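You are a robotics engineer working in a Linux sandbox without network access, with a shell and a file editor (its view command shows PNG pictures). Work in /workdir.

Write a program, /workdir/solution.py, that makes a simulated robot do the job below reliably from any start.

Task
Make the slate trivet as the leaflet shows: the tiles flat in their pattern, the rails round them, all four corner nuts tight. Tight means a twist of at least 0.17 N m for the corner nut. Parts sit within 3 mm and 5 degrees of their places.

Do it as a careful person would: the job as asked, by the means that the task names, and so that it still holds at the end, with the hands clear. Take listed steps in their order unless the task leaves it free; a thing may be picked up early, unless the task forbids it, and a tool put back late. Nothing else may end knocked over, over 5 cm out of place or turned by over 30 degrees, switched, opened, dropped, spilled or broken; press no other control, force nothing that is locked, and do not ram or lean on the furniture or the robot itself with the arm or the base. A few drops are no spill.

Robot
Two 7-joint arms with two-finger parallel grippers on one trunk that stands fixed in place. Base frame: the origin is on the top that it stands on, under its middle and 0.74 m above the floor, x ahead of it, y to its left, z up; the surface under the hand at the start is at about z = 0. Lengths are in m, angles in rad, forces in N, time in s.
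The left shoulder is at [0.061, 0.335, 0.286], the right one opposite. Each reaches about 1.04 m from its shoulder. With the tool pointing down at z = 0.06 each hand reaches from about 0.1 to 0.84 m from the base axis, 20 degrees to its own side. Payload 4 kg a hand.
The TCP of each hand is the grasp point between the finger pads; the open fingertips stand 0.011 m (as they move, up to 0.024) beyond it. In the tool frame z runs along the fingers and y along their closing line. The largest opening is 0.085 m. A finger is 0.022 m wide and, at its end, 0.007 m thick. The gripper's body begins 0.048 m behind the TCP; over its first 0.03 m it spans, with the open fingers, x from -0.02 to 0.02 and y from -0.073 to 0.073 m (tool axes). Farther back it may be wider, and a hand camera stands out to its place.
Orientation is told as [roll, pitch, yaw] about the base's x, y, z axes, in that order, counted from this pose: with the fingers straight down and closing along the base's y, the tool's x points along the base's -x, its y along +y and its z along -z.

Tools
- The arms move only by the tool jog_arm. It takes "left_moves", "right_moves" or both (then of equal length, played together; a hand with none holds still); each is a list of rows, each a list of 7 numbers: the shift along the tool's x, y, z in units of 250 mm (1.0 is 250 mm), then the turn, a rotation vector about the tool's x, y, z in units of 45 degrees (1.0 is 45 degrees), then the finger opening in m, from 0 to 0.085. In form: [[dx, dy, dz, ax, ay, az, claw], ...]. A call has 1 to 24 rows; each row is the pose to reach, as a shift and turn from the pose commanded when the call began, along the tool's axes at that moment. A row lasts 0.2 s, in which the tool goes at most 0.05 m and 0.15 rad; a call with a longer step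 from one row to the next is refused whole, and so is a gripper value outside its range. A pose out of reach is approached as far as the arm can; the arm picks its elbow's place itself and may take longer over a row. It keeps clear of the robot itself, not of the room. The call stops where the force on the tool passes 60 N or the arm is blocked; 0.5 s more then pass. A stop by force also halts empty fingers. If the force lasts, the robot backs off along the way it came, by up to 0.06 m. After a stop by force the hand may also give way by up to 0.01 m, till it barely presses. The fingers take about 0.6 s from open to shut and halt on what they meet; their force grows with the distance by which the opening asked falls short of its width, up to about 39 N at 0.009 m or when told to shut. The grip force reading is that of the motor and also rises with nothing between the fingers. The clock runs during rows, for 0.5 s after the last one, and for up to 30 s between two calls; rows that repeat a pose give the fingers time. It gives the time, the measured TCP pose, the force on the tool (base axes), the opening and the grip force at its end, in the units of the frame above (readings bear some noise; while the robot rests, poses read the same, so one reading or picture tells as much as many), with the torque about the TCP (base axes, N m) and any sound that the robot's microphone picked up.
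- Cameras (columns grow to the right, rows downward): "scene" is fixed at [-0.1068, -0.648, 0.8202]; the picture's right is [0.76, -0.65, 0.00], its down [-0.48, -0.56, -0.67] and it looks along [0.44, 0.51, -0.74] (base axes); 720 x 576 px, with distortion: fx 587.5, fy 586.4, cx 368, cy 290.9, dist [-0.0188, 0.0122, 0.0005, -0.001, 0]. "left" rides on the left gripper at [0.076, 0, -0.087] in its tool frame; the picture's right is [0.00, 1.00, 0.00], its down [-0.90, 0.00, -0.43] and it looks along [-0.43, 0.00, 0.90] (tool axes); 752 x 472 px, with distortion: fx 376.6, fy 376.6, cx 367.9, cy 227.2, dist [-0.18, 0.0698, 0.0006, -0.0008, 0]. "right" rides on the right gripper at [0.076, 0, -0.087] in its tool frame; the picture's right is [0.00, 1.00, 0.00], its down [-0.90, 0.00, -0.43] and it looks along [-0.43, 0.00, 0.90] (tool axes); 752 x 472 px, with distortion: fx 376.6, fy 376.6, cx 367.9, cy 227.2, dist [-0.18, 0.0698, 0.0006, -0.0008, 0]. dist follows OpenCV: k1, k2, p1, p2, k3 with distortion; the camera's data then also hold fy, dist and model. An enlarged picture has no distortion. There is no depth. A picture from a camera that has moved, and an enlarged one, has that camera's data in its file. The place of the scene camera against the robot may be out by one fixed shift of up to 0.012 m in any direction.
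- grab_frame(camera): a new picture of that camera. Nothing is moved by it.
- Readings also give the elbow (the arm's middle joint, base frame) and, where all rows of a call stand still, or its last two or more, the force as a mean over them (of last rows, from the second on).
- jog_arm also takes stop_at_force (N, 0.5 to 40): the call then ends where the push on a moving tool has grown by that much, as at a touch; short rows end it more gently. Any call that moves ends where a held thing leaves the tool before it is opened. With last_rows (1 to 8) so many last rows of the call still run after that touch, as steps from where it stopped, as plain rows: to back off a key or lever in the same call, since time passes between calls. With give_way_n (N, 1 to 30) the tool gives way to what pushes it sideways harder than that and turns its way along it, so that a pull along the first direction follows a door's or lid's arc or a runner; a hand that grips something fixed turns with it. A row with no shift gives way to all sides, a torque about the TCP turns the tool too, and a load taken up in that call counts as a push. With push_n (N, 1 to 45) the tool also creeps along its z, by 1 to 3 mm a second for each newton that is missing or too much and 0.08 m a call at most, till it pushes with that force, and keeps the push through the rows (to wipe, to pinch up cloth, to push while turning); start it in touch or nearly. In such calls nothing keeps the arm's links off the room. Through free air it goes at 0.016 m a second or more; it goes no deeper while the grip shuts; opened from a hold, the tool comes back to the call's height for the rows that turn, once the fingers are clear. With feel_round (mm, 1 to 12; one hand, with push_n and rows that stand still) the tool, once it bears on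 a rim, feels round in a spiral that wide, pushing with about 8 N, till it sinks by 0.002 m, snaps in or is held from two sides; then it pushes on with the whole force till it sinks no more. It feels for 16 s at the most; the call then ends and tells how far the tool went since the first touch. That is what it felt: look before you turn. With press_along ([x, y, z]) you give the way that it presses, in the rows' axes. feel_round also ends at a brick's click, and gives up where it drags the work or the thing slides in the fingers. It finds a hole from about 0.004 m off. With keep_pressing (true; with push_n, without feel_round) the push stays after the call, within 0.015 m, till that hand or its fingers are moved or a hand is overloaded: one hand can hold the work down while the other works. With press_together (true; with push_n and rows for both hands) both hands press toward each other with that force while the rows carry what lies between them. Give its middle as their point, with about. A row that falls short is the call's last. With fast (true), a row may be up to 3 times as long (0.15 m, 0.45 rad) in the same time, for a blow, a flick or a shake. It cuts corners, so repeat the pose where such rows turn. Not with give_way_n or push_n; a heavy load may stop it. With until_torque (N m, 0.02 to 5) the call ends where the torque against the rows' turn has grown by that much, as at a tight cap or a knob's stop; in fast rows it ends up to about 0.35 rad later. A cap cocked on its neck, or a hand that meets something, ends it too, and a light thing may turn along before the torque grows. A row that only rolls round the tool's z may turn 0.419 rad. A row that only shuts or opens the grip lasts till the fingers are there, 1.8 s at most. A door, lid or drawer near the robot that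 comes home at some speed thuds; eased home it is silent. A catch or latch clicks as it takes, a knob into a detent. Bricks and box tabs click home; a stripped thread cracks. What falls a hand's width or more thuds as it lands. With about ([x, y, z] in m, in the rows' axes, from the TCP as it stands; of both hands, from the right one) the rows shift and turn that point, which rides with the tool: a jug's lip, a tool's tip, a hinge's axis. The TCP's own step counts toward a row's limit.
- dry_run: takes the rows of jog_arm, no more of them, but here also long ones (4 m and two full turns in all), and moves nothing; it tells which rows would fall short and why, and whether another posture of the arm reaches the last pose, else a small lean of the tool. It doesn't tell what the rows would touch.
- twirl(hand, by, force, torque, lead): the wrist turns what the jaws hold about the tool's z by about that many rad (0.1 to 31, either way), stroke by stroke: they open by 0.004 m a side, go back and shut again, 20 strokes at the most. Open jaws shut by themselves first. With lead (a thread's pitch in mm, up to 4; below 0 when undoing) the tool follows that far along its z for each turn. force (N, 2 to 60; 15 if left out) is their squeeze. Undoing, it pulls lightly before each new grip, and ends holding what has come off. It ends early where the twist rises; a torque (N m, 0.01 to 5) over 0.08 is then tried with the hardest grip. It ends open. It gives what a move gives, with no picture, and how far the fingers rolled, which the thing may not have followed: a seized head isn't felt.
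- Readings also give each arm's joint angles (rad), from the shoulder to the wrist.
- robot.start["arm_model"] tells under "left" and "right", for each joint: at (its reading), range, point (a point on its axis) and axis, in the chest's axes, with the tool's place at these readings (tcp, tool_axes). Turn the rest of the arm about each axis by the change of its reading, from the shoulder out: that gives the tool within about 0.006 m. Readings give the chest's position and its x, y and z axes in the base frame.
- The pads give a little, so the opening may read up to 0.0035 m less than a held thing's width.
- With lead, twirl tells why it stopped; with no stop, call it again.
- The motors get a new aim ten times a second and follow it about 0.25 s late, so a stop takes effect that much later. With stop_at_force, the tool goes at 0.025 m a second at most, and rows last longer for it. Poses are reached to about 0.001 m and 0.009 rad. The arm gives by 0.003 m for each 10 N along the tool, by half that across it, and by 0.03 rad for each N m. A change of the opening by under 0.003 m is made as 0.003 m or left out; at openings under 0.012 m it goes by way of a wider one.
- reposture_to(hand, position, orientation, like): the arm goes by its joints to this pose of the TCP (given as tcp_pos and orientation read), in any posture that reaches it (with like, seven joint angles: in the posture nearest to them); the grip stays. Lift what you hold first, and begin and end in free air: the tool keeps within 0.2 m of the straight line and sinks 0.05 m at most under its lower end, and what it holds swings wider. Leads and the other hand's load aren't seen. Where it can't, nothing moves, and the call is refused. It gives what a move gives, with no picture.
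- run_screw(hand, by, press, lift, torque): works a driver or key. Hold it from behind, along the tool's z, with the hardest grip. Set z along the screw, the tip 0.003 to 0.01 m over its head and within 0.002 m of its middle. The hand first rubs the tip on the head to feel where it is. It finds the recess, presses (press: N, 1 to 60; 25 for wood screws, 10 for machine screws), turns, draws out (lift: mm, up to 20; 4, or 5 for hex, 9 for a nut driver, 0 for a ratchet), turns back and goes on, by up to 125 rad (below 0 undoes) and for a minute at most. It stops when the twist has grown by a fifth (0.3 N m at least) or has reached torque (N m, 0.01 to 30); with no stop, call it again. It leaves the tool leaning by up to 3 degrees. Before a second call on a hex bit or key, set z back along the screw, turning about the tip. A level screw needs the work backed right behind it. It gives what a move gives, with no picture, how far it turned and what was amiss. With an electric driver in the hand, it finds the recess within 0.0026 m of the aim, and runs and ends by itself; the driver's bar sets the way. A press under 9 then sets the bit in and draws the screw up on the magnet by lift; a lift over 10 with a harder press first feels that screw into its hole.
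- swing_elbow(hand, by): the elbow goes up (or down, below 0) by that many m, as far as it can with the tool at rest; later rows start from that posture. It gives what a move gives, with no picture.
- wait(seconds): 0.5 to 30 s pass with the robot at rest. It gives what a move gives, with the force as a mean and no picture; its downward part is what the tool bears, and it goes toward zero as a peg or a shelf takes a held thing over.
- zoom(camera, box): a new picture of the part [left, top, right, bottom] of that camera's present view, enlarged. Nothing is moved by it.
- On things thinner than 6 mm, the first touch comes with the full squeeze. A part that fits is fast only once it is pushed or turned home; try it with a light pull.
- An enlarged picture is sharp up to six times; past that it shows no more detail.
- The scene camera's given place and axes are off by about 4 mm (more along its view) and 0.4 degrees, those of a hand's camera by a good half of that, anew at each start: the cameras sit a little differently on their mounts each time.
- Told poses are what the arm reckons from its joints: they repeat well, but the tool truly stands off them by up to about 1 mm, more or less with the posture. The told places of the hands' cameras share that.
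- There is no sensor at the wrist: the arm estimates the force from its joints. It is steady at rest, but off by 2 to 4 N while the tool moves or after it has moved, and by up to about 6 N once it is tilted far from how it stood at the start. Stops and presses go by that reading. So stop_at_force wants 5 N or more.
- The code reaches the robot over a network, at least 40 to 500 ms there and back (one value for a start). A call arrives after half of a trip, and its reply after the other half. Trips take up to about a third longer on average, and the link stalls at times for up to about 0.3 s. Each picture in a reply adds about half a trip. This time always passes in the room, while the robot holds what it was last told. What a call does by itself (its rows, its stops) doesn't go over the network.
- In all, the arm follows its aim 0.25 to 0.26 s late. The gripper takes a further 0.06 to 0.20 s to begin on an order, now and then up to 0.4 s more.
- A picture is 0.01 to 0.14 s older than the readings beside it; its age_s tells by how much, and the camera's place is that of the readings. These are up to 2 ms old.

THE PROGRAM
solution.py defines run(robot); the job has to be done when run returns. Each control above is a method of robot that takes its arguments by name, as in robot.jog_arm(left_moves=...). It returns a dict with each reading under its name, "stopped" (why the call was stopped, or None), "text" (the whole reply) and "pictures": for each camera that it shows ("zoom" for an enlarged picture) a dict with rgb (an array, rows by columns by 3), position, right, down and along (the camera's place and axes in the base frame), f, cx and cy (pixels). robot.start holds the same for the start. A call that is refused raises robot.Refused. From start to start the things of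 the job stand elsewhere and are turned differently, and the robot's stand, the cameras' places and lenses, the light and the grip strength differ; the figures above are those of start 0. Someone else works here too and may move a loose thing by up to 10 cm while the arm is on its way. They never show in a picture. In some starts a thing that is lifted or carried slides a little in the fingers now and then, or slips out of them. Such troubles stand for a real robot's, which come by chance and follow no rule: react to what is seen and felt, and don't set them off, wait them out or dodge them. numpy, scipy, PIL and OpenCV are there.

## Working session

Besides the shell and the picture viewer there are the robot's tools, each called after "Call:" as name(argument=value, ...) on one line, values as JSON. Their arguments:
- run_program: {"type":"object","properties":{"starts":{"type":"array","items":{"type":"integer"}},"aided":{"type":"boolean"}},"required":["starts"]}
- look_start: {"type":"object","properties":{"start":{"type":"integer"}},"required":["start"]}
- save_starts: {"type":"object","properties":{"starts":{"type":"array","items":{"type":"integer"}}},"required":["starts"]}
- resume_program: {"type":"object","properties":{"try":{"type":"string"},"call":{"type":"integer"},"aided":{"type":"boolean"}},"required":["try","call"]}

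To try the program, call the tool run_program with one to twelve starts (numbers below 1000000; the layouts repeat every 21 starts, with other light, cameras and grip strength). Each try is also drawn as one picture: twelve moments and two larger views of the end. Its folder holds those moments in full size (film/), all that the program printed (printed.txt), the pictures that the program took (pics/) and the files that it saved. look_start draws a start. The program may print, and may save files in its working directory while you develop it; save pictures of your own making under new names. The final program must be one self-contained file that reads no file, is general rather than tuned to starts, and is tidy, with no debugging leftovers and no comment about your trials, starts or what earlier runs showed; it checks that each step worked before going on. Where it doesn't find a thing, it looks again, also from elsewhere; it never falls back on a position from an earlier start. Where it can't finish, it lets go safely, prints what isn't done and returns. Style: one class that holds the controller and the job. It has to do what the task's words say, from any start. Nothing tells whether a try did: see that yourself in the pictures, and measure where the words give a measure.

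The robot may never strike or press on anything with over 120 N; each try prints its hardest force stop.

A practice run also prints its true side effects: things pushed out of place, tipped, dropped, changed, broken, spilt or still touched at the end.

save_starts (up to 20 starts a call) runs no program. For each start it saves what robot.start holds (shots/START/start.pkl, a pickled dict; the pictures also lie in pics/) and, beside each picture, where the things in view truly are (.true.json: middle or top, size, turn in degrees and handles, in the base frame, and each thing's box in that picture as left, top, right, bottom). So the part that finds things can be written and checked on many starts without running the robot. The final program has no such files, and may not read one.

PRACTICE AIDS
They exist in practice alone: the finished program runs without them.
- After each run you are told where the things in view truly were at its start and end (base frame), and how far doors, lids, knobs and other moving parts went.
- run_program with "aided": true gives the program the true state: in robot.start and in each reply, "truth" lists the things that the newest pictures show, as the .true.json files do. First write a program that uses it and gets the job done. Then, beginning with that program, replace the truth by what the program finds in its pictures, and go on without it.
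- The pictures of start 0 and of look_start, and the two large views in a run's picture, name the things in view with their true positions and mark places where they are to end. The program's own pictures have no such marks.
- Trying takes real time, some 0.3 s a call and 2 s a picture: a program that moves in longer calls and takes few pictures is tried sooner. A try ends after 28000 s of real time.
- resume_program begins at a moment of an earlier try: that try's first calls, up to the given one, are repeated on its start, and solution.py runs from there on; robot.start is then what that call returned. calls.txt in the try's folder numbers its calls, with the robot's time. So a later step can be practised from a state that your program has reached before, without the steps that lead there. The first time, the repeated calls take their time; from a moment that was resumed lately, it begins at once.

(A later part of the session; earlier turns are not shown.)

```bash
        grip = plan.grip @ pose(*(inverse(plan.grip) @ grip)[:3, 3] * (1, 0, 1))
        arm.load = Item(name=part.name, grip=grip, relay=plan.relay, tries=0)
        self.forget(part)

    def load_solids(self, arm):
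        return [body(arm.load.name, self.tool(arm) @ inverse(arm.load.grip))] if arm.load else []

    def check_load(self, arm, view):
        """Measure how a held part sits in the fingers: it may have slid."""
        load, tool = arm.load, self.tool(arm)
        model, spin = joined([(KINDS[load.name].shape, inverse(load.grip))]), float(KINDS[load.name].period > 0)
        snug = (0.0015, 0.0005, 0.001, 0.002, 0.006, 0.003 * spin)
        best = fit(view, model, tool, snug)
        for reach in (0.003, 0.006, 0.012):
            if best.share < 0.88:
                rough = fit(view, model, tool, (reach, 0.0007, 0.7 * reach, 0.004, 15 * reach, 0.01 * spin))
                result = fit(view, model, rough.frame, snug)
                best = result if result.share > best.share + 0.08 else best
        if best.share < 0.6:
            raise RuntimeError(f"it can't be seen how the {load.name} sits in the fingers")
        load.grip = load.grip @ inverse(best.frame) @ tool

    def release(self, arm, frame):
        """Let go of a part, lift the hand and look where the part has come to lie."""
        part = Item(name=arm.load.name, frame=frame, distance=np.inf, drags=0)
        arm.load = None
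        self.loose.append(part)
        self.set_claw(arm, self.read(arm, "opening") + 0.007)
        self.move(arm, raised(self.tool(arm), LOOK_HEIGHT))
        self.find_near(arm, part)

    def deliver(self, arm, seats):
        """Take a held part to a seat if that can be done, or else to a free place on the table."""
        load, sort = arm.load, KINDS[arm.load.name]
        load.tries += 1
        ways = np.array([[pose(yaw=turn) @ load.grip for turn in np.arange(0, TURN - 0.01, sort.period or TURN / 10)]])
        if not load.relay and load.tries <= 4:
            costs, tools = self.handling(arm, load.name, [self.board @ seat.frame for seat in seats], ways)
            costs = (costs + self.approach_cost(arm, tools))[:, 0]
            for index in np.argsort(costs, axis=None)[:np.isfinite(costs).sum()]:
                seat, turn = np.unravel_index(index, costs.shape)
                target = self.landing(seats[seat], ways[0, turn])
                if target is not None:
                    load.grip = ways[0, turn]
                    return self.lay(arm, seats[seat], target)
        frames, onward = self.spots(load.name, seats)
        costs, tools = self.handling(arm, load.name, frames, ways)
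        costs = (costs + self.approach_cost(arm, tools))[:, 0] + np.minimum(onward, 100)[:, None]
        if not np.isfinite(costs.min()):
            raise RuntimeError(f"there is no place to put the {load.name} down")
        spot, turn = np.unravel_index(costs.argmin(), costs.shape)
        load.grip = ways[0, turn]
        return self.put_down(arm, frames[spot])

    def put_down(self, arm, frame):
        goal = frame @ arm.load.grip
        self.travel(arm, raised(goal, LOOK_HEIGHT))
        self.notice(self.look(arm), frame[:2, 3], 0.15)
        if gaps([body(arm.load.name, frame)], self.clutter())[0] < 0.02:
            raise RuntimeError("the place on the table isn't free")
        self.move(arm, raised(goal, 0.03))
        self.lower(arm, raised(goal, -0.001), 7)
        self.release(arm, frame)

    def lay(self, arm, seat, target):
        """Set a held part down on the board."""
        load, sort, tile = arm.load, KINDS[seat.name], seat.name.endswith("tile")
        self.travel(arm, raised(self.board @ target, TRAVEL_HEIGHT + 0.002 - BOARD_HEIGHT - target[2, 3]) @ load.grip)
        view = self.look(arm)
        self.check_load(arm, view)
        self.locate_board(view, self.load_solids(arm))
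        target = self.landing(seat, load.grip)
        if target is None:
            raise RuntimeError(f"there is no room to set the {seat.name} down")
        dither = self.dice.normal(size=3) * (0.0005, 0.0005, 0.003) * (load.tries > 1)
        goal = self.board @ target @ pose(dither[0], dither[1], 0, dither[2]) @ load.grip
        clear = (RAIL_HEIGHT if tile else STUD_HEIGHT) + 0.005 - target[2, 3]
        self.settle(arm, raised(goal, clear), 0.0004, 0.006 if tile else 0.0025 if sort.period else 0.1)
        self.lower(arm, raised(goal, sort.release - 0.002 * (seat.name == "nut")), 8 if sort.period else 6)
        short = self.tool(arm)[2, 3] - goal[2, 3] - sort.release
        if short > 0.003:
            self.move(arm, raised(goal, clear))
            raise RuntimeError(f"the {seat.name} stopped {1000 * short:.0f} mm above its place")
        self.release(arm, raised(self.board @ target, sort.release * (seat.name == "nut")))

    def drag(self, part, shift, look_first=False):
        """Slide a part by pressing the fingertips on its top."""
        arm, touch, lookout = self.plan_touch(part, shift)
        if look_first:
            self.travel(arm, part.frame @ lookout, DRAG_OPENING)
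            if not self.find_near(arm, part):
                return
        part.drags = getattr(part, "drags", 0) + 1
        touch = part.frame @ touch
        self.travel(arm, raised(touch, 0.008), DRAG_OPENING)
        if not self.lower(arm, raised(touch, -0.005), 6) or abs(self.tool(arm)[2, 3] - touch[2, 3]) > 0.004:
            self.move(arm, raised(touch, 0.04))
            self.find_near(arm, part)
            raise RuntimeError(f"the top of the {part.name} isn't felt where it should be")
        start = raised(self.tool(arm), -PRESS_DEPTH)
        goal = pose(*shift) @ start
        self.play(arm, [start] + self.line(start, goal, 0.008))
        for _ in range(2):
            missing = shortfall(self.tool(arm), goal)[:2]
            if np.hypot(*missing) > 0.0003:
                self.move(arm, pose(*missing) @ self.tool(arm))
        before, part.frame = part.frame, pose(*shift) @ part.frame
        above = raised(self.tool(arm), 0.025)
        self.play(arm, [above] + self.line(above, part.frame @ lookout))
        self.find_near(arm, part, [pose(*share * shift) @ before for share in (0.75, 0.5, 0.25, 0)])

    def slide_to_seat(self, part, seat):
        """Count a part as laid if it is on its seat, or slide it there; tells whether either could be done."""
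        local = nearest_turn(part.name, inverse(self.board) @ part.frame, seat.frame)
        missing, tile = shortfall(local, seat.frame), part.name.endswith("tile")
        height = -missing[2] - THREAD_LENGTH / 2 * (part.name == "nut")
        if abs(height) > (0.005 if part.name == "nut" else 0.002) or np.abs(missing[3:]).max() > 0.05:
            return False
        if np.hypot(*missing[:2]) < (0.002 if not tile or getattr(part, "drags", 0) >= 3 else 0.0007):
            seat.laid, seat.done = pose(*local[:2, 3], seat.frame[2, 3], heading(local)), part.name != "nut"
            self.forget(part)
            self.say(f"{part.name} laid, {1000 * np.hypot(*missing[:2]):.1f} mm and {np.degrees(abs(missing[5])):.1f} degrees off")
            return True
        shift = (self.board[:3, :3] @ missing[:3]) * (1, 1, 0)
        course = body(part.name, raised(self.board @ seat.frame, 0.002))
        if (tile and getattr(part, "drags", 0) < 6 and np.hypot(*missing[:2]) < 0.07
                and (np.hypot(*missing[:2]) < 0.004 or free_ways(course, self.clutter(part), -0.85 * shift[None])[0])):
            self.drag(part, shift)
            return True
        return False

    def stroke_range(self, seat):
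        """The arm, and the rolls between which it can turn a nut without coming near anything."""
        options, middle = [], (self.board @ seat.frame)[:3, 3] + (0, 0, 0.005 + tip_length(KINDS["nut"].width))
        for arm in self.arms:
            stations = np.tile(stations_of(arm, pose(*middle) @ TOOL_DOWN), (27, 1))
            stations[:, ROLL] = np.linspace(-2.6, 2.6, 27)
            tools = tools_at(arm, stations)
            costs = self.effort(arm, np.stack([tools, raised(tools, 0.04)]), 0.036).max(0)
            for low, high in itertools.combinations(range(27), 2):
                if 4 <= high - low <= 20:
                    cost = costs[low:high + 1].max() + 150 / (high - low) + 5 * (arm is not self.active)
                    options.append((cost, arm, stations[high], 0.2 * (high - low)))
        cost, arm, station, span = min(options, key=lambda option: option[0])
        if not np.isfinite(cost):
            raise RuntimeError("no hand can turn this nut")
        return arm, tools_at(arm, station), span

    def nut_height(self, arm, seat):
        """Look at a nut on its stud: where the stud is, and how far the nut stands above the rail."""
        view = self.look(arm)
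        self.locate_board(view, [body("nut", raised(self.board @ seat.frame, rise)) for rise in (0, THREAD_LENGTH)])
        results = [fit(view, NUT, raised(self.board @ seat.frame, rise), (0.0003, 0.0003, 0.002, 0, 0, 0)) for rise in (0, 0.003, 0.006)]
        best = max(results, key=lambda result: result.share)
        if best.share < 0.5:
            seat.laid, self.lost = None, Item(name="nut", frame=self.board @ seat.frame)
            raise RuntimeError("the nut isn't on its stud")
        return best.frame[:3, 3], (inverse(self.board @ seat.frame) @ best.frame)[2, 3]

    def tighten(self, seat):
        """Run a nut down its stud stroke by stroke, then tighten it by torque."""
        arm, start, span = self.stroke_range(seat)
        opening, count = KINDS["nut"].width + 0.011, int(np.ceil(span / ROW_ROLL))
        self.travel(arm, raised(start, 0.04), opening)
        self.make_way(self.other(arm), np.c_[start[None, :3, 3] + (0, 0, 0.11), 0.13])
        middle, height = self.nut_height(arm, seat)
        start[:2, 3] = middle[:2]
        self.settle(arm, raised(start, 0.02), 0.001, 0.1)
        if self.lower(arm, start):
            raise RuntimeError("the fingers met something on the way down to the nut")
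        self.settle(arm, start, 0.0003, 0.1)
        rolls = np.linspace(0, span, count + 1)[1:]
        for stroke in range(int((max(height, 0) / THREAD_PITCH * TURN + 4) / span) + 1):
            rows = [(0, 0, opening), (-0.001, 0, opening)] + [(-0.001, -roll, opening) for roll in rolls] if stroke else []
            rise, back = (-0.001, -span) if stroke else (0, 0)
            rows += [(rise, back, 0)] + [(rise + 0.001, back + roll, 0) for roll in (0, *rolls)]
            self.jog(arm, [[0, 0, z, 0, 0, roll, claw] for z, roll, claw in rows])
            if not 0.02 < self.read(arm, "opening") < 0.028:
                arm.claw = opening
                raise RuntimeError("the fingers lost the nut")
        self.jog(arm, [[0, 0, 0, 0, 0, -roll, opening] for roll in (0, *rolls / 2)])
        stopped = self.call("twirl", hand=arm.hand, by=min(3.0, span), torque=0.22, force=40, lead=1000 * THREAD_PITCH)["stopped"]
        self.set_claw(arm, opening)
        self.move(arm, raised(self.tool(arm), 0.04))
        height = self.nut_height(arm, seat)[1]
        seat.done = bool(stopped) and height < 0.0015
        if not seat.done:
            raise RuntimeError(f"the nut isn't tight yet ({1000 * height:.1f} mm above the rail)")
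        self.say("nut tight")

    # ------------------------------------------------------------ the job

    def advance(self, seats):
        """Do the next thing toward filling these seats."""
        name = seats[0].name
        if self.board_in_doubt:
            return self.find_board_again()
        for arm in self.arms:
            if arm.load:
                return self.deliver(arm, [seat for seat in seats if seat.laid is None])
        if self.lost:
            lost, self.lost = self.lost, None
            return self.survey([lost.name], lost.frame[:2, 3], 0.15, 4, 0.2)
        for seat in seats:
            if seat.laid is not None:
                return self.tighten(seat)
        if not self.known(name):
            self.survey([name], self.board[:2, 3], 0.55, 10)
            if not self.known(name):
                raise RuntimeError(f"no {name} can be found")
        parts = list(filter(self.on_board, self.known(name))) or self.known(name)
        for part, seat in itertools.product(filter(self.on_board, parts), seats):
            if self.slide_to_seat(part, seat):
                return None
        plan = self.plan_pick(parts, seats) or self.plan_pick(parts, seats, True)
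        if plan:
            return self.pick(plan)
        part = parts[self.dice.integers(len(parts))]
        return self.drag(part, self.better_place(part), look_first=True)

    def take_stock(self):
        """After a mishap: lift the hands clear, and open those that hold nothing."""
        self.call("wait", seconds=0.5)
        for arm in self.arms:
            if not arm.load and self.read(arm, "grip_force") > 5:
                self.set_claw(arm, self.read(arm, "opening") + 0.008)
            rise = TRAVEL_HEIGHT - lowest(self.balls(arm))
            if rise > 0.005:
                self.move(arm, raised(self.tool(arm), rise))
            if not arm.load:
                self.straighten(arm, 0.35)

    def persist(self, action, finished, most_mishaps=8):
        """Repeat an action till it has got somewhere, taking stock after each mishap."""
        mishaps, shaken = 0, False
        for _ in range(40):
            if finished():
                return
            try:
                if shaken:
                    shaken = False
                    self.take_stock()
                action()
            except (RuntimeError, self.robot.Refused) as mishap:
                self.say(mishap)
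                mishaps, shaken = mishaps + 1, True
                if mishaps > most_mishaps:
                    break
        raise RuntimeError("too much has gone wrong with this step")

    def prepare(self):
        """Calibrate the cameras, make sure of the leaflet's place and find the parts."""
        views = {}

        def next_camera():
            if self.board_in_doubt:
                self.find_board_again()
            arm = next(arm for arm in self.arms if arm.hand not in views)
            views[arm.hand] = self.calibrate(arm)

        self.persist(next_camera, lambda: len(views) == len(self.arms))
        leaflet, support = fit_together(sum(views.values(), []), PAGE, self.leaflet, (0.005, 0.002, 0.004, 0.008, 0.02, 0.01),
                                        PAGE_MOUNTING)
        self.leaflet = leaflet if support > 40 else self.leaflet
        surveys = []
        self.persist(lambda: surveys.append(self.survey(KINDS, self.board[:2, 3], 0.55, 8)), lambda: surveys)

    def finish(self):
        """Leave the hands empty and clear of the work."""
        self.take_stock()
        for arm in self.arms:
            if arm.load:
                self.deliver(arm, self.steps[0])
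            if lowest(self.balls(arm)) < 0.12:
                self.move(arm, raised(self.tool(arm), 0.07))

    def work(self):
        try:
            self.find_room()
            self.prepare()
            while not all(seat.done for seat in self.seats):
                seats = next(seats for seats in ([seat for seat in step if not seat.done] for step in self.steps) if seats)
                self.persist(lambda: self.advance(seats), lambda: any(seat.done for seat in seats))
        except (RuntimeError, self.robot.Refused) as reason:
            self.say(f"giving up: {reason}")
        try:
            self.finish()
        except (RuntimeError, self.robot.Refused) as reason:
            self.say(f"the hands could not be cleared: {reason}")
        undone = [seat.name for seat in self.seats if not seat.done]
        self.say(f"not done: {', '.join(undone)}" if undone else "the trivet is finished")


def run(robot):
    TrivetMaker(robot).work()
E
python - <<'E'
s=open('/workdir/src/e_job.py').read()
s=s.replace("def find_near(self, arm, part):","def find_near(self, arm, part, guesses=()):").replace("if not self.spot(view, part):\n            self.forget","if not self.spot(view, part, guesses):\n            self.forget")
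open('/workdir/src/e_job.py','w').write(s)
s=open('/workdir/src/c_find.py').read()
s=s.replace('''def overlap(part, other):''','''def apart(part, other):
    return np.linalg.norm(part.frame[:2, 3] - other.frame[:2, 3])


def overlap(part, other):''')
open('/workdir/src/c_find.py','w').write(s)
E
cat > build.sh <<'E'
#!/bin/bash
# usage: build.sh [extra dev file]
cd /workdir
python - "$@" <<'P'
import glob,sys
parts=[open(f).read().rstrip('\n') for f in sorted(glob.glob('src/[a-e]_*.py'))]+[open(f).read().rstrip('\n') for f in sys.argv[1:]]
open('solution.py','w').write('\n\n\n'.join(parts)+'\n')
P
python -c "import ast;ast.parse(open('solution.py').read())" && wc -l solution.py
E
chmod +x build.sh; ./build.sh
```

```text
1790 solution.py
```

```bash
cd /workdir; ls; wc -l src/*.py; cat build.sh; cat src/a_head.py
```

```text
build.sh
lib0.py
lib1.py
lib2.py
pics
runs
shots
solution.py
src
start0
tmp
  342 src/a_head.py
  193 src/b_vision.py
  212 src/c_find.py
  159 src/d_arm.py
  878 src/e_job.py
 1784 total
#!/bin/bash
# usage: build.sh [extra dev file]
cd /workdir
python - "$@" <<'P'
import glob,sys
parts=[open(f).read().rstrip('\n') for f in sorted(glob.glob('src/[a-e]_*.py'))]+[open(f).read().rstrip('\n') for f in sys.argv[1:]]
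open('solution.py','w').write('\n\n\n'.join(parts)+'\n')
P
python -c "import ast;ast.parse(open('solution.py').read())" && wc -l solution.py
"""Assemble the slate trivet of the leaflet with two arms and their hand cameras."""
import itertools
from types import SimpleNamespace as Item

import cv2
import numpy as np
from scipy import ndimage
from scipy.optimize import least_squares
from scipy.spatial import Delaunay
from scipy.spatial.distance import cdist
from scipy.spatial.transform import Rotation

HANDS = ("left", "right")
TURN = 2 * np.pi

# The kit (m). Board axes: x along its length, origin in the middle of its top.
BOARD_LENGTH, BOARD_WIDTH, BOARD_HEIGHT = 0.276, 0.192, 0.020
FIELD_X, FIELD_Y = 0.112, 0.070
STUD_X, STUD_Y, STUD_HEIGHT, STUD_RADIUS = 0.125, 0.083, 0.029, 0.003
TILE_HEIGHT, TILE_INSET = 0.012, 0.0007
RAIL_WIDTH, RAIL_HEIGHT, LAP_LENGTH, HOLE_RADIUS = 0.026, 0.016, 0.0275, 0.0037
NUT_RADIUS, NUT_HEIGHT, THREAD_LENGTH, THREAD_PITCH = 0.0125, 0.012, 0.006, 0.001
BEVEL = 0.00015
PAGE_WIDTH, PAGE_HEIGHT, PAGE_LEAN, STAND_DEPTH = 0.420, 0.306, 0.51, 0.2
PAGE_DRAWINGS = list(itertools.product((-0.134, 0, 0.134), (0.046, 0.131, 0.218)))

# The robot (m, rad).
WIDE_OPEN, DRAG_OPENING, FINGER_HALF, HAND_LENGTH = 0.085, 0.014, 0.011, 0.310
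ROW_SHIFT, ROW_TURN, ROW_ROLL, MOST_ROWS = 0.04, 0.13, 0.41, 24
ROW_UNITS = np.repeat([0.25, np.pi / 4], 3)
TOOL_DOWN = np.diag([-1.0, 1.0, -1.0, 1.0])
TRAVEL_HEIGHT = 0.062


# ---------------------------------------------------------------- poses

def pose(x=0.0, y=0.0, z=0.0, yaw=0.0):
    c, s = np.cos(yaw), np.sin(yaw)
    return np.array([[c, -s, 0, x], [s, c, 0, y], [0, 0, 1, z], [0, 0, 0, 1.0]])


def screw(six):
    """The pose with this shift and rotation vector."""
    out = np.eye(4)
    out[:3, :3] = Rotation.from_rotvec(six[3:]).as_matrix()
    out[:3, 3] = six[:3]
    return out


def unscrew(frame):
    return np.r_[frame[:3, 3], Rotation.from_matrix(frame[:3, :3]).as_rotvec()]


def inverse(frame):
    out = np.eye(4)
    out[:3, :3] = frame[:3, :3].T
    out[:3, 3] = -frame[:3, :3].T @ frame[:3, 3]
    return out


def carry(frame, points):
    return np.asarray(points) @ frame[:3, :3].T + frame[:3, 3]


def heading(frame):
    return np.arctan2(frame[1, 0], frame[0, 0])


def wrap(angle, period=TURN):
    return (angle + period / 2) % period - period / 2


def unit(vectors):
    return vectors / np.maximum(np.linalg.norm(vectors, axis=-1, keepdims=True), 1e-12)


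def levelled(frame, z=None):
    return pose(frame[0, 3], frame[1, 3], frame[2, 3] if z is None else z, heading(frame))


def raised(frame, by):
    return pose(z=by) @ frame


def tilted(angle):
    """A tool that points down, tipped about its closing line toward its camera's side."""
    return TOOL_DOWN @ screw([0, 0, 0, 0, angle, 0])


def slope(frame):
    """Angle between a frame's z axis and the vertical line."""
    return np.arccos(min(1.0, abs(frame[2, 2])))


# ---------------------------------------------------------------- shapes

EDGE, LINE, RIM = 0, 1, 2
UP, DOWN = np.array([0, 0, 1.0]), np.array([0, 0, -1.0])


def rectangle(x0, x1, y0, y1):
    return np.array([[x0, y0], [x1, y0], [x1, y1], [x0, y1]], float)


def circle(x, y, radius, corners):
    angles = np.arange(corners) * TURN / corners
    return np.c_[x + radius * np.cos(angles), y + radius * np.sin(angles)]


def prism(outline, bottom, top):
    """A convex solid over a counter-clockwise outline, with its bounding planes."""
    along = unit(np.roll(outline, -1, 0) - outline)
    outward = np.c_[along[:, 1], -along[:, 0], np.zeros(len(along))]
    normals = np.vstack([outward, [0, 0, 1], [0, 0, -1]])
    offsets = np.r_[(outward[:, :2] * outline).sum(1), top, -bottom]
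    corners = np.vstack([np.c_[outline, np.full(len(outline), z)] for z in (bottom, top)])
    return Item(outline=outline, bottom=bottom, top=top, normals=normals, offsets=offsets, corners=corners)


def placed(solid, frame):
    normals = solid.normals @ frame[:3, :3].T
    return Item(normals=normals, offsets=solid.offsets + normals @ frame[:3, 3], corners=carry(frame, solid.corners))


def outside(solid, points):
    """How far points are outside a convex solid at least (below 0 inside)."""
    return (points @ solid.normals.T - solid.offsets).max(-1)


def hides(solid, points, eye, grow=0.0):
    """Which lines of sight from the points to the eye pass through the solid."""
    near = points @ solid.normals.T - solid.offsets - grow
    far = solid.normals @ eye - solid.offsets - grow
    crossing = near / np.where(np.abs(near - far) < 1e-12, 1e-12, near - far)
    enter = np.where((near > 0) & (far <= 0), crossing, 0).max(1)
    leave = np.where((near <= 0) & (far > 0), crossing, 1).min(1)
    return (enter < leave) & ~((near > 0) & (far > 0)).any(1)


def gaps(solids, others, shifts=np.zeros((1, 3))):
    """The least gap between solids and others for each shift (below 0 if they overlap); headroom counts fourfold."""
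    least, reach = np.full(len(shifts), 0.05), np.abs(shifts).max() * 1.5 + 0.05
    for solid, other in itertools.product(solids, others):
        normals = np.vstack([other.normals, -solid.normals])
        normals = normals * np.where(np.abs(normals[:, 2:]) > 0.99, 4, 1)
        apart = (solid.corners @ normals.T).min(0) - (other.corners @ normals.T).max(0)
        if apart.max() < reach:
            least = np.minimum(least, (apart + shifts @ normals.T).max(1))
    return least


def free_ways(solid, others, shifts):
    """Along which shifts a solid slides without running into others."""
    free = np.ones(len(shifts), bool)
    for other in others:
        allowed = min(0.0, gaps([solid], [other])[0]) - 0.0002
        for share in (0.03, 0.1, 0.2, 0.35, 0.5, 0.65, 0.8, 1.0):
            free &= gaps([solid], [other], share * shifts) > allowed
    return free


def level_grid(reach, step):
    steps = np.arange(-round(reach / step), round(reach / step) + 1) * step
    return np.dstack(np.meshgrid(steps, steps, [0.0])).reshape(-1, 3)


def strokes(a, b, spacing, face, other, role, trim=0.0012):
    """Short pieces of the edge a-b between two faces: middle, direction, half length, normals, role."""
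    a, b = np.array([a, b], float) - BEVEL * (face + other) * (role == EDGE)
    length = np.linalg.norm(b - a)
    trim = min(trim, 0.15 * length)
    count = max(1, int(round((length - 2 * trim) / spacing)))
    half = (length - 2 * trim) / count / 2
    along = (b - a) / length
    return [np.r_[a + along * (trim + (2 * k + 1) * half), along, half, face, other, role] for k in range(count)]


def shape(solids, spacing, extra=(), uprights=True):
    """Solids together with the pieces of their edges that lie on the outside."""
    rows = []
    for solid in solids:
        count = len(solid.outline)
        own = []
        for k in range(count):
            a, b, side = solid.outline[k], solid.outline[(k + 1) % count], solid.normals[k]
            own += strokes([*a, solid.top], [*b, solid.top], spacing, UP, side, EDGE)
            own += strokes([*a, solid.bottom], [*b, solid.bottom], spacing, DOWN, side, EDGE)
            if uprights:
                own += strokes([*b, solid.bottom], [*b, solid.top], 0.02, solid.normals[(k + 1) % count], side, EDGE)
        rows += [row for row in own if all(outside(other, row[:3]) > 2 * BEVEL for other in solids if other is not solid)]
    widest = max(solids, key=lambda solid: np.ptp(solid.outline[:, 0]))
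    return Item(solids=solids, edges=np.array(rows + list(extra)), outline=widest.outline, top=solids[-1].top,
                body=prism(widest.outline, solids[0].bottom, solids[-1].top))


def joined(pieces):
    """One model out of several, each given with its pose."""
    edges, solids = [], []
    for model, frame in pieces:
        rows = model.edges.copy()
        rows[:, :3] = carry(frame, rows[:, :3])
        for first in (3, 7, 10):
            rows[:, first:first + 3] = rows[:, first:first + 3] @ frame[:3, :3].T
        edges.append(rows)
        solids += [placed(solid, frame) for solid in model.solids]
    return Item(edges=np.vstack(edges), solids=solids)


def rim(x, y, z, radius):
    ring = circle(x, y, radius / np.cos(np.pi / 12), 12)
    return [row for a, b in zip(ring, np.roll(ring, -1, 0)) for row in strokes([*a, z], [*b, z], 1, UP, UP, RIM, 0.0003)]


def rail_shape(length, lap_on_top):
    half, side, middle = length / 2, RAIL_WIDTH / 2, length / 2 - LAP_LENGTH
    low, high = (0, RAIL_HEIGHT / 2), (RAIL_HEIGHT / 2, RAIL_HEIGHT)
    whole, inner = rectangle(-half, half, -side, side), rectangle(-middle, middle, -side, side)
    solids = [prism(inner if lap_on_top else whole, *low), prism(whole if lap_on_top else inner, *high)]
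    top = RAIL_HEIGHT if lap_on_top else RAIL_HEIGHT / 2
    return shape(solids, 0.007, rim(half - side, 0, top, HOLE_RADIUS) + rim(side - half, 0, top, HOLE_RADIUS))


def board_shape():
    a, h = FIELD_Y, FIELD_Y / 2
    lines = [((a, 0), (h, h)), ((h, h), (0, a)), ((0, a), (-h, h)), ((-h, h), (-a, 0)), ((0, 0), (h, h)),
             ((0, 0), (-h, h)), ((a, 0), (a, a)), ((a, 0), (a, -a)), ((a, 0), (FIELD_X, 0))]
    marks = [row for sign in (1, -1) for p, q in np.array(lines) * sign
             for row in strokes([*p, 0], [*q, 0], 0.007, UP, UP, LINE, 0.004)]
    slab = prism(rectangle(-BOARD_LENGTH / 2, BOARD_LENGTH / 2, -BOARD_WIDTH / 2, BOARD_WIDTH / 2), -0.013, 0)
    return shape([slab], 0.010, marks)


def page_shape():
    xs, ys = np.linspace(-0.201, 0.201, 4), np.linspace(0.007, 0.2735, 4)
    lines = [((x, ys[0]), (x, ys[-1])) for x in xs] + [((xs[0], y), (xs[-1], y)) for y in ys]
    return Item(solids=[], edges=np.array([row for p, q in lines for row in strokes([*p, 0], [*q, 0], 0.02, UP, UP, LINE)]))


SQUARE_HALF = FIELD_Y / np.sqrt(8) - TILE_INSET
END_HALF_X, END_HALF_Y = (FIELD_X - FIELD_Y) / 2 - TILE_INSET, FIELD_Y / 2 - TILE_INSET
CORNER_LEG, CORNER_CLIP = FIELD_Y - TILE_INSET * (2 + np.sqrt(2)), 0.004
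CORNER_MIDDLE = CORNER_LEG / 3
CORNER_OUTLINE = np.array([[CORNER_CLIP, 0], [CORNER_LEG - CORNER_CLIP, 0], [CORNER_LEG - CORNER_CLIP, CORNER_CLIP],
                           [CORNER_CLIP, CORNER_LEG - CORNER_CLIP], [0, CORNER_LEG - CORNER_CLIP],
                           [0, CORNER_CLIP]]) - CORNER_MIDDLE
SQUARE = shape([prism(rectangle(-SQUARE_HALF, SQUARE_HALF, -SQUARE_HALF, SQUARE_HALF), 0, TILE_HEIGHT)], 0.006)
END = shape([prism(rectangle(-END_HALF_X, END_HALF_X, -END_HALF_Y, END_HALF_Y), 0, TILE_HEIGHT)], 0.006)
CORNER = shape([prism(CORNER_OUTLINE, 0, TILE_HEIGHT)], 0.006)
NUT = shape([prism(circle(0, 0, NUT_RADIUS, 24), 0, NUT_HEIGHT)], 1, rim(0, 0, NUT_HEIGHT, 0.0034), uprights=False)
BOARD, PAGE = board_shape(), page_shape()
STUDS = [prism(circle(x, y, STUD_RADIUS, 8), 0, STUD_HEIGHT) for x in (STUD_X, -STUD_X) for y in (STUD_Y, -STUD_Y)]
PAGE_MOUNTING = screw([0, 0, 0.003, np.pi / 2 - PAGE_LEAN, 0, 0])
PAGE_TOP = PAGE_HEIGHT * PAGE_MOUNTING[1:3, 1]
LEAFLET = placed(prism(np.array([[0, 0], [STAND_DEPTH, 0], PAGE_TOP + (0.004, 0), PAGE_TOP]),
                       -PAGE_WIDTH / 2, PAGE_WIDTH / 2), np.eye(4)[[2, 0, 1, 3]])
WALL = prism(rectangle(-3, 3, 0, 1), -1, 3)


def kind(model, period, width, grips, tips=0.002, tilt=0.5, release=0.0005, touches=((0, 0),)):
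    """A kind of part.

    period: the turn after which it looks the same (0 for a round one); width: the opening that holds it;
    grips: x, y and yaw of the fingers on it; tips: their height over its bottom; tilt: how far the tool may lean
    when it lays the part; release: how high over its seat it is let go; touches: where fingertips can drag it.
    """
    return Item(shape=model, period=period, width=width, grips=grips, tips=tips, tilt=tilt, release=release,
                touches=touches)


# A rail is held so that the camera looks down on the hole at one end.
CORNER_GRIP = (CORNER_LEG + CORNER_CLIP) / 4 - CORNER_MIDDLE
SQUARE_KIND = kind(SQUARE, np.pi / 2, 2 * SQUARE_HALF, [(0, 0, 0)])
END_KIND = kind(END, np.pi, 2 * END_HALF_X, [(0, 0, np.pi / 2)])
KINDS = {
    "long rail": kind(rail_shape(BOARD_LENGTH, False), np.pi, RAIL_WIDTH, [(-0.05, 0, 0)], 0.005, 0.25, 0.002,
                      [(0, 0), (0.09, 0), (-0.09, 0)]),
    "short rail": kind(rail_shape(BOARD_WIDTH, True), np.pi, RAIL_WIDTH, [(-0.01, 0, 0)], 0.008, 0.0, 0.0055,
                       [(0, 0), (0.06, 0), (-0.06, 0)]),
    "orange tile": SQUARE_KIND,
    "green tile": SQUARE_KIND,
    "beige tile": kind(CORNER, TURN, (CORNER_LEG - CORNER_CLIP) / np.sqrt(2),
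                       [(CORNER_GRIP, CORNER_GRIP, yaw) for yaw in (0.75 * np.pi, -0.25 * np.pi)],
                       touches=[(-0.0025, -0.0025)]),
    "grey tile": END_KIND,
    "black tile": END_KIND,
    "nut": kind(NUT, 0.0, 0.024, [(0, 0, 0)], tilt=0.0, release=THREAD_LENGTH),
}


def leaflet_steps():
    """The leaflet's steps in their order, each with the seats of its parts in board axes."""
    corner, half = FIELD_Y - TILE_INSET - CORNER_MIDDLE, FIELD_Y / 2
    # End tiles keep clear of the short rails, and the first of a pair goes against the long rail to leave room.
    end, snug = (FIELD_X + FIELD_Y) / 2 - 0.0005, half + 0.001
    steps = [[("long rail", pose(0, STUD_Y))],
             [("orange tile", pose(0, half, 0, np.pi / 4))],
             [("green tile", pose(half, 0, 0, np.pi / 4))],
             [("beige tile", pose(corner, corner, 0, np.pi)), ("beige tile", pose(corner, -corner, 0, np.pi / 2))],
             [("black tile", pose(end, snug))],
             [("grey tile", pose(end, -half))],
             [("short rail", pose(STUD_X, 0, 0, np.pi / 2))],
             [("nut", pose(STUD_X, y, RAIL_HEIGHT)) for y in (STUD_Y, -STUD_Y)]]
    return [[Item(name=name, frame=pose(yaw=turn) @ frame, laid=None, done=False)
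             for turn in (0, np.pi) for name, frame in step] for step in steps]


def body(name, frame):
    return placed(KINDS[name].shape.body, frame)


def nearest_turn(name, frame, reference):
    """Of a part's poses that look the same, the one that is turned most like the reference."""
    period, turn = KINDS[name].period, heading(inverse(frame) @ reference)
    return frame @ pose(yaw=turn - wrap(turn, period) if period else turn)


def ways_to_hold(name, most_tilt):
    """Tool poses in a part's axes: one row for each way to hold it, with all its turns that look the same."""
    sort = KINDS[name]
    turns = np.arange(0, TURN - 0.01, sort.period or TURN / 10)
    return np.array([[pose(yaw=turn) @ pose(x, y, sort.tips, yaw)
                      @ pose(-FINGER_HALF * np.sin(tilt), 0, FINGER_HALF * abs(np.sin(tilt)))
                      @ tilted(tilt) @ pose(z=-tip_length(sort.width)) for turn in turns]
                     for x, y, yaw in sort.grips for tilt in (0, 0.25, -0.25, 0.5, -0.5, 0.8, -0.8)
                     if abs(tilt) <= most_tilt])


def tip_length(opening):
    """How far the fingertips stand beyond the TCP: they swing on links."""
    return 0.0243 - 0.0574 * (1 - np.sqrt(1 - (opening / 0.1148 - 0.1) ** 2))


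def finger_solids(tool, opening):
    """Pad and holder of each finger."""
    tip, solids = tip_length(opening), []
    for sign in (1, -1):
        for half, inner, outer, front in ((FINGER_HALF, 0, 0.007, tip), (0.0072, 0.007, 0.0132, tip - 0.006)):
            y0, y1 = sorted((sign * (opening / 2 + inner), sign * (opening / 2 + outer)))
            solids.append(placed(prism(rectangle(-half, half, y0, y1), tip - 0.038, front), tool))
    return solids
```

```bash
cd /workdir; cat src/d_arm.py; cat tmp/dev.py
```

```text
# ---------------------------------------------------------------- the arms
#
# A station tells a tool's pose as its arm sees it: bearing and distance of the wrist from the shoulder, height of
# the TCP, roll (0 with the camera on the far side), lean outward and lean sideways.

BEARING, REACH, HEIGHT, ROLL, OUTWARD, SIDEWAYS = range(6)
EASY_POSTURE = np.array([0, 0.55, 0, 1.6, 0, np.pi - 2.15, 0])
JOINT_MARGINS = np.array([[0.1, 0.1, 0.1, 0.25, 0.1, 0.1, 0.1], [0.1, 0.1, 0.1, 0.02, 0.1, 0.1, 0.1]])


def make_arm(hand, start):
    model, chest = start["arm_model"][hand], np.array(start["chest position"], float)
    axes, points, tool = unit(np.array(model["axis"])), np.array(model["point"]), pose(*model["tcp"])
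    tool[:3, :3] = Rotation.from_matrix(np.transpose(model["tool_axes"])).as_matrix()
    return Item(hand=hand, chest=chest, axes=axes, points=points, zero=np.array(model["at"]), tool=tool,
                limits=np.transpose(model["range"]) + JOINT_MARGINS * [[1], [-1]], sign=np.sign(axes[0, 2]),
                shoulder=chest + (*points[0, :2], points[1, 2]), claw=WIDE_OPEN, load=None, mishaps=[],
                mount=np.eye(4), tint=None)


def kinematics(arm, angles):
    """For stacks of joint angles: a point on each joint's axis, the axes, and the tool's pose."""
    turn, shift, points, axes = np.tile(np.eye(3), (*angles.shape[:-1], 1, 1)), arm.chest, [], []
    for axis, point, by in zip(arm.axes, arm.points, np.moveaxis(angles - arm.zero, -1, 0)[..., None, None]):
        points.append(turn @ point + shift)
        axes.append(turn @ axis)
        cross = np.array([[0, -axis[2], axis[1]], [axis[2], 0, -axis[0]], [-axis[1], axis[0], 0]])
        turn = turn @ (np.eye(3) + np.sin(by) * cross + (1 - np.cos(by)) * (cross @ cross))
        shift = points[-1] - turn @ point
    return np.stack(points, -2), np.stack(axes, -2), stacked(turn, shift) @ arm.tool


def stacked(turns, shifts):
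    frames = np.tile(np.eye(4), (*shifts.shape[:-1], 1, 1))
    frames[..., :3, :3], frames[..., :3, 3] = turns, shifts
    return frames


def shortfall(tools, goals):
    """The shifts and (small) turns that are missing from tools to goals."""
    turns = np.cross(tools[..., :3, :3], goals[..., :3, :3], axis=-2).sum(-1) / 2
    return np.concatenate([goals[..., :3, 3] - tools[..., :3, 3], turns], -1)


def follow(arm, angles, path):
    """The joint angles along a path of tool poses: the arm moves its joints as little as it can."""
    out = []
    for goals in path:
        for _ in range(2):
            points, axes, tools = kinematics(arm, angles)
            rates = np.concatenate([np.cross(axes, tools[..., None, :3, 3] - points), axes], -1)
            pull = np.linalg.solve(rates.swapaxes(-1, -2) @ rates + 1e-5 * np.eye(6), shortfall(tools, goals)[..., None])
            angles = angles + np.clip((rates @ pull)[..., 0], -0.5, 0.5)
        out.append(angles)
    return np.array(out)


def reaches(arm, angles, goals, spare=0.0):
    """Whether these joint angles reach the goals and keep this far within their limits."""
    missed = np.abs(shortfall(kinematics(arm, angles)[2], goals)).max(-1)
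    return (missed < 0.003) & ((angles > arm.limits[0] + spare) & (angles < arm.limits[1] - spare)).all(-1)


def about_vertical(angles):
    return Rotation.from_rotvec(np.outer(angles, UP))


def tools_at(arm, stations):
    bearing, reach, height, roll, outward, sideways = stations.reshape(-1, 6).T
    lean = Rotation.from_rotvec(np.c_[sideways, -outward, 0 * roll])
    turns = (about_vertical(bearing) * lean * about_vertical(np.pi + roll)).as_matrix() @ TOOL_DOWN[:3, :3]
    wrists = arm.shoulder[:2] + reach[:, None] * np.c_[np.cos(bearing), np.sin(bearing)]
    return stacked(turns, np.c_[wrists + HAND_LENGTH * turns[:, :2, 2], height]).reshape(*stations.shape[:-1], 4, 4)


def stations_of(arm, tools):
    flat = tools.reshape(-1, 4, 4)
    wrists = flat[:, :3, 3] - HAND_LENGTH * flat[:, :3, 2] - arm.shoulder
    bearing = np.arctan2(wrists[:, 1], wrists[:, 0])
    local = about_vertical(-bearing).as_matrix() @ flat[:, :3, :3]
    lean = unit(np.cross(DOWN, local[:, :, 2])) * np.arccos(np.clip(-local[:, 2:, 2], -1, 1))
    upright = Rotation.from_rotvec(-lean).as_matrix() @ local
    return np.c_[bearing, np.hypot(*wrists[:, :2].T), flat[:, 2, 3], np.arctan2(upright[:, 1, 0], upright[:, 0, 0]),
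                 -lean[:, 1], lean[:, 0]].reshape(*tools.shape[:-2], 6)


def postures(arm, stations):
    """The joint angles with which an arm, its elbow up at first, arrives at these stations."""
    angles = EASY_POSTURE + np.outer(stations[:, BEARING], np.eye(7)[0] * arm.sign)
    steps = np.linspace(stations_of(arm, kinematics(arm, angles)[2]), stations, 8)[[1, 2, 3, 4, 5, 6, 7, 7]]
    return follow(arm, angles, tools_at(arm, steps))[-1]


def leg(arm, start, end):
    """The stations, a row apart, on the straight way from one station to another."""
    probe = tools_at(arm, np.linspace(start, end, 25))
    steps = shortfall(probe[:-1], probe[1:])
    rows = 24 * max(np.linalg.norm(steps[:, :3], axis=1).max() / ROW_SHIFT,
                    np.linalg.norm(steps[:, 3:], axis=1).max() / ROW_TURN)
    return np.linspace(start, end, int(np.ceil(rows - 0.01)) + 1)[1:]


def way_length(starts, ends):
    """About how many seconds the tool takes between stations."""
    return np.abs((ends - starts) * (2.5, 5, 5, 1.5, 1.5, 1.5)).max(-1)


def beads(a, b, count, radius):
    """Balls (x, y, z, radius) strung from a to b; a and b may be stacks of points."""
    a, b = np.asarray(a, float)[..., None, :], np.asarray(b, float)[..., None, :]
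    centres = a + (b - a) * np.linspace(0, 1, count)[:, None]
    return np.concatenate([centres, np.full((*centres.shape[:-1], 1), radius)], -1)


def hand_balls(opening):
    """Balls that cover a gripper and its camera, in tool axes."""
    tip, side = tip_length(opening), opening / 2
    pairs = [(0.006, side + 0.004, tip - 0.005, 0.006), (-0.006, side + 0.004, tip - 0.005, 0.006),
             (0, side + 0.006, tip - 0.022, 0.012), (0, side + 0.016, tip - 0.052, 0.018),
             (0, 0.044 + 0.25 * side, -0.066, 0.020), (0, 0.02, -0.07, 0.026),
             (0.082, 0.014, -0.098, 0.02), (0.082, 0.036, -0.098, 0.018), (0.055, 0.028, -0.15, 0.024)]
    single = [(0, 0, -0.1, 0.044), (-0.036, 0, -0.1, 0.018)] + [(0, 0, -z, 0.048) for z in (0.14, 0.18, 0.22, 0.26)]
    return np.array(single + [(x, sign * y, z, radius) for x, y, z, radius in pairs for sign in (1, -1)])


def load_balls(name, grip):
    """Balls along the outline of a held part, in tool axes."""
    model = KINDS[name].shape
    ring = np.c_[model.outline, np.full(len(model.outline), model.top / 2)][::1 if KINDS[name].period else 6]
    points = np.vstack([np.linspace(a, b, 1 + int(np.linalg.norm(b - a) / 0.03), endpoint=False)
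                        for a, b in zip(ring, np.roll(ring, -1, 0))])
    return np.c_[carry(inverse(grip), points), np.full(len(points), model.top / 2)]


def arm_balls(arm, angles, local):
    """Balls that cover an arm at stacks of joint angles, together with balls given in tool axes."""
    points, _, tools = kinematics(arm, angles)
    centres = local[:, :3] @ tools[..., :3, :3].swapaxes(-1, -2) + tools[..., None, :3, 3]
    hand = np.concatenate([centres, np.broadcast_to(local[:, 3:], (*centres.shape[:-1], 1))], -1)
    shoulder, elbow, wrist = np.moveaxis(points[..., [1, 3, 5], :], -2, 0)
    return np.concatenate([beads(shoulder, elbow, 8, 0.058)[..., 3:, :], beads(elbow, wrist, 7, 0.054)[..., 1:, :], hand], -2)


def stand_balls(shoulders):
    """Balls that cover the columns of the arms and the mast between them."""
    columns = [beads(shoulder * (1, 1, 0), shoulder, 8, 0.054) for shoulder in shoulders]
    mast = [beads((0, 0, 0.01), (0, 0, 0.05), 2, 0.056), beads((0.04, 0, 0.095), (-0.1, 0, 0.095), 5, 0.036),
            beads((0.02, 0, 0.1), (-0.17, 0, 0.85), 22, 0.03)]
    return np.vstack(columns + mast)


def ball_gaps(balls, others):
    """How far each ball of a stack is from the nearest of the other balls."""
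    nearest = (cdist(balls[..., :3].reshape(-1, 3), others[:, :3]) - others[:, 3]).min(1)
    return nearest.reshape(balls.shape[:-1]) - balls[..., 3]


def lowest(balls):
    return (balls[..., 2] - balls[..., 3]).min(-1)
import sys,pickle,json,time,glob,os
from PIL import Image
for f in sorted(glob.glob('/workdir/src/[a-d]_*.py')): exec(compile(open(f).read(),f,'exec'))
np.set_printoptions(precision=4,suppress=True,linewidth=200)
_mv=make_view
def make_view(p,frame=None):
    v=_mv(p,frame);v.rgb=np.asarray(p['rgb'],np.float32);return v
def ld(run,n): return pickle.load(open(f'/workdir/runs/{run}/{n}.pkl','rb'))
def tool_of(d,h):
    T=np.eye(4);T[:3,:3]=Rotation.from_euler('xyz',d[h+'_orientation']).as_matrix();T=T@TOOL_DOWN;T[:3,3]=d[h+'_tcp_pos'];return T
MOUNT0=np.eye(4);MOUNT0[:3,:3]=Rotation.from_matrix(np.array([[0,1,0],[-.9026,0,-.4305],[-.4305,0,.9026]]).T).as_matrix();MOUNT0[:3,3]=[.076,0,-.087]
def hview(p,mount=MOUNT0,h=None):
    h=h or p.get('hand','left');T=tool_of(p['state'],h);v=make_view(p,T@mount);block_fingers(v,T,p['state'][h+'_opening']);v.tool=T;return v
def draw(view,fits,k=2,crop=None):
    im=view.rgb.copy();im[view.blocked>0]=im[view.blocked>0]*.7+[0,0,70]
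    im=cv2.resize(im.clip(0,255).astype(np.uint8),None,fx=k,fy=k,interpolation=cv2.INTER_CUBIC)
    for r in fits:
        if not hasattr(r,'edges'): continue
        for e,g,o in zip(r.edges,r.good,r.outline):
            a,b=(project(view,carry(r.frame,[e[:3]-e[3:6]*e[6]*.6,e[:3]+e[3:6]*e[6]*.6]))+.5)*k-.5
            cv2.line(im,tuple((a*16).round().astype(int)),tuple((b*16).round().astype(int)),((0,255,0) if o else (0,200,255)) if g else (255,0,0),1,cv2.LINE_AA,4)
    if crop is not None: im=im[crop[1]*k:crop[3]*k,crop[0]*k:crop[2]*k]
    return im
def sheet(ims,cols,name='/workdir/tmp/a.png'):
    H=max(i.shape[0] for i in ims);W=max(i.shape[1] for i in ims)
    ims=[np.pad(i,((0,H-i.shape[0]),(0,W-i.shape[1]),(0,0))) for i in ims]
    while len(ims)%cols: ims.append(ims[0]*0)
    Image.fromarray(np.vstack([np.hstack(ims[i:i+cols]) for i in range(0,len(ims),cols)])).save(name)
def show(T): 
    s=unscrew(T);return '[%.1f %.1f %.1f | %.2f %.2f %.2f]'%(*(s[:3]*1000),*np.degrees(Rotation.from_matrix(T[:3,:3]).as_euler('xyz')))
def tpose(t):
    T=pose(*t['centre'][:2],t['foot_top_z'][0],np.radians(t['yaw']))
    if 'board' in t['name']: return raised(T,BOARD_HEIGHT)
    if 'beige' in t['name']: c=CORNER_MIDDLE-(CORNER_LEG-CORNER_CLIP)/2;return T@pose(c,c)
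    return T
def tkind(t):
    w=t['name'].split();return t['name'] if 'rail' in t['name'] else 'nut' if 'nut' in w else w[0]+' '+w[-1]
def start(s): return pickle.load(open(f'/workdir/shots/{s}/start.pkl','rb'))
def truth(s):
    out={}
    for c in ('scene','left','right'):
        j=json.load(open(f'/workdir/shots/{s}/pics/000_{c}.true.json'));j=j if isinstance(j,list) else j['things']
        for t in j: out[(t['name'],*t['centre'])]=t
    return list(out.values())
```

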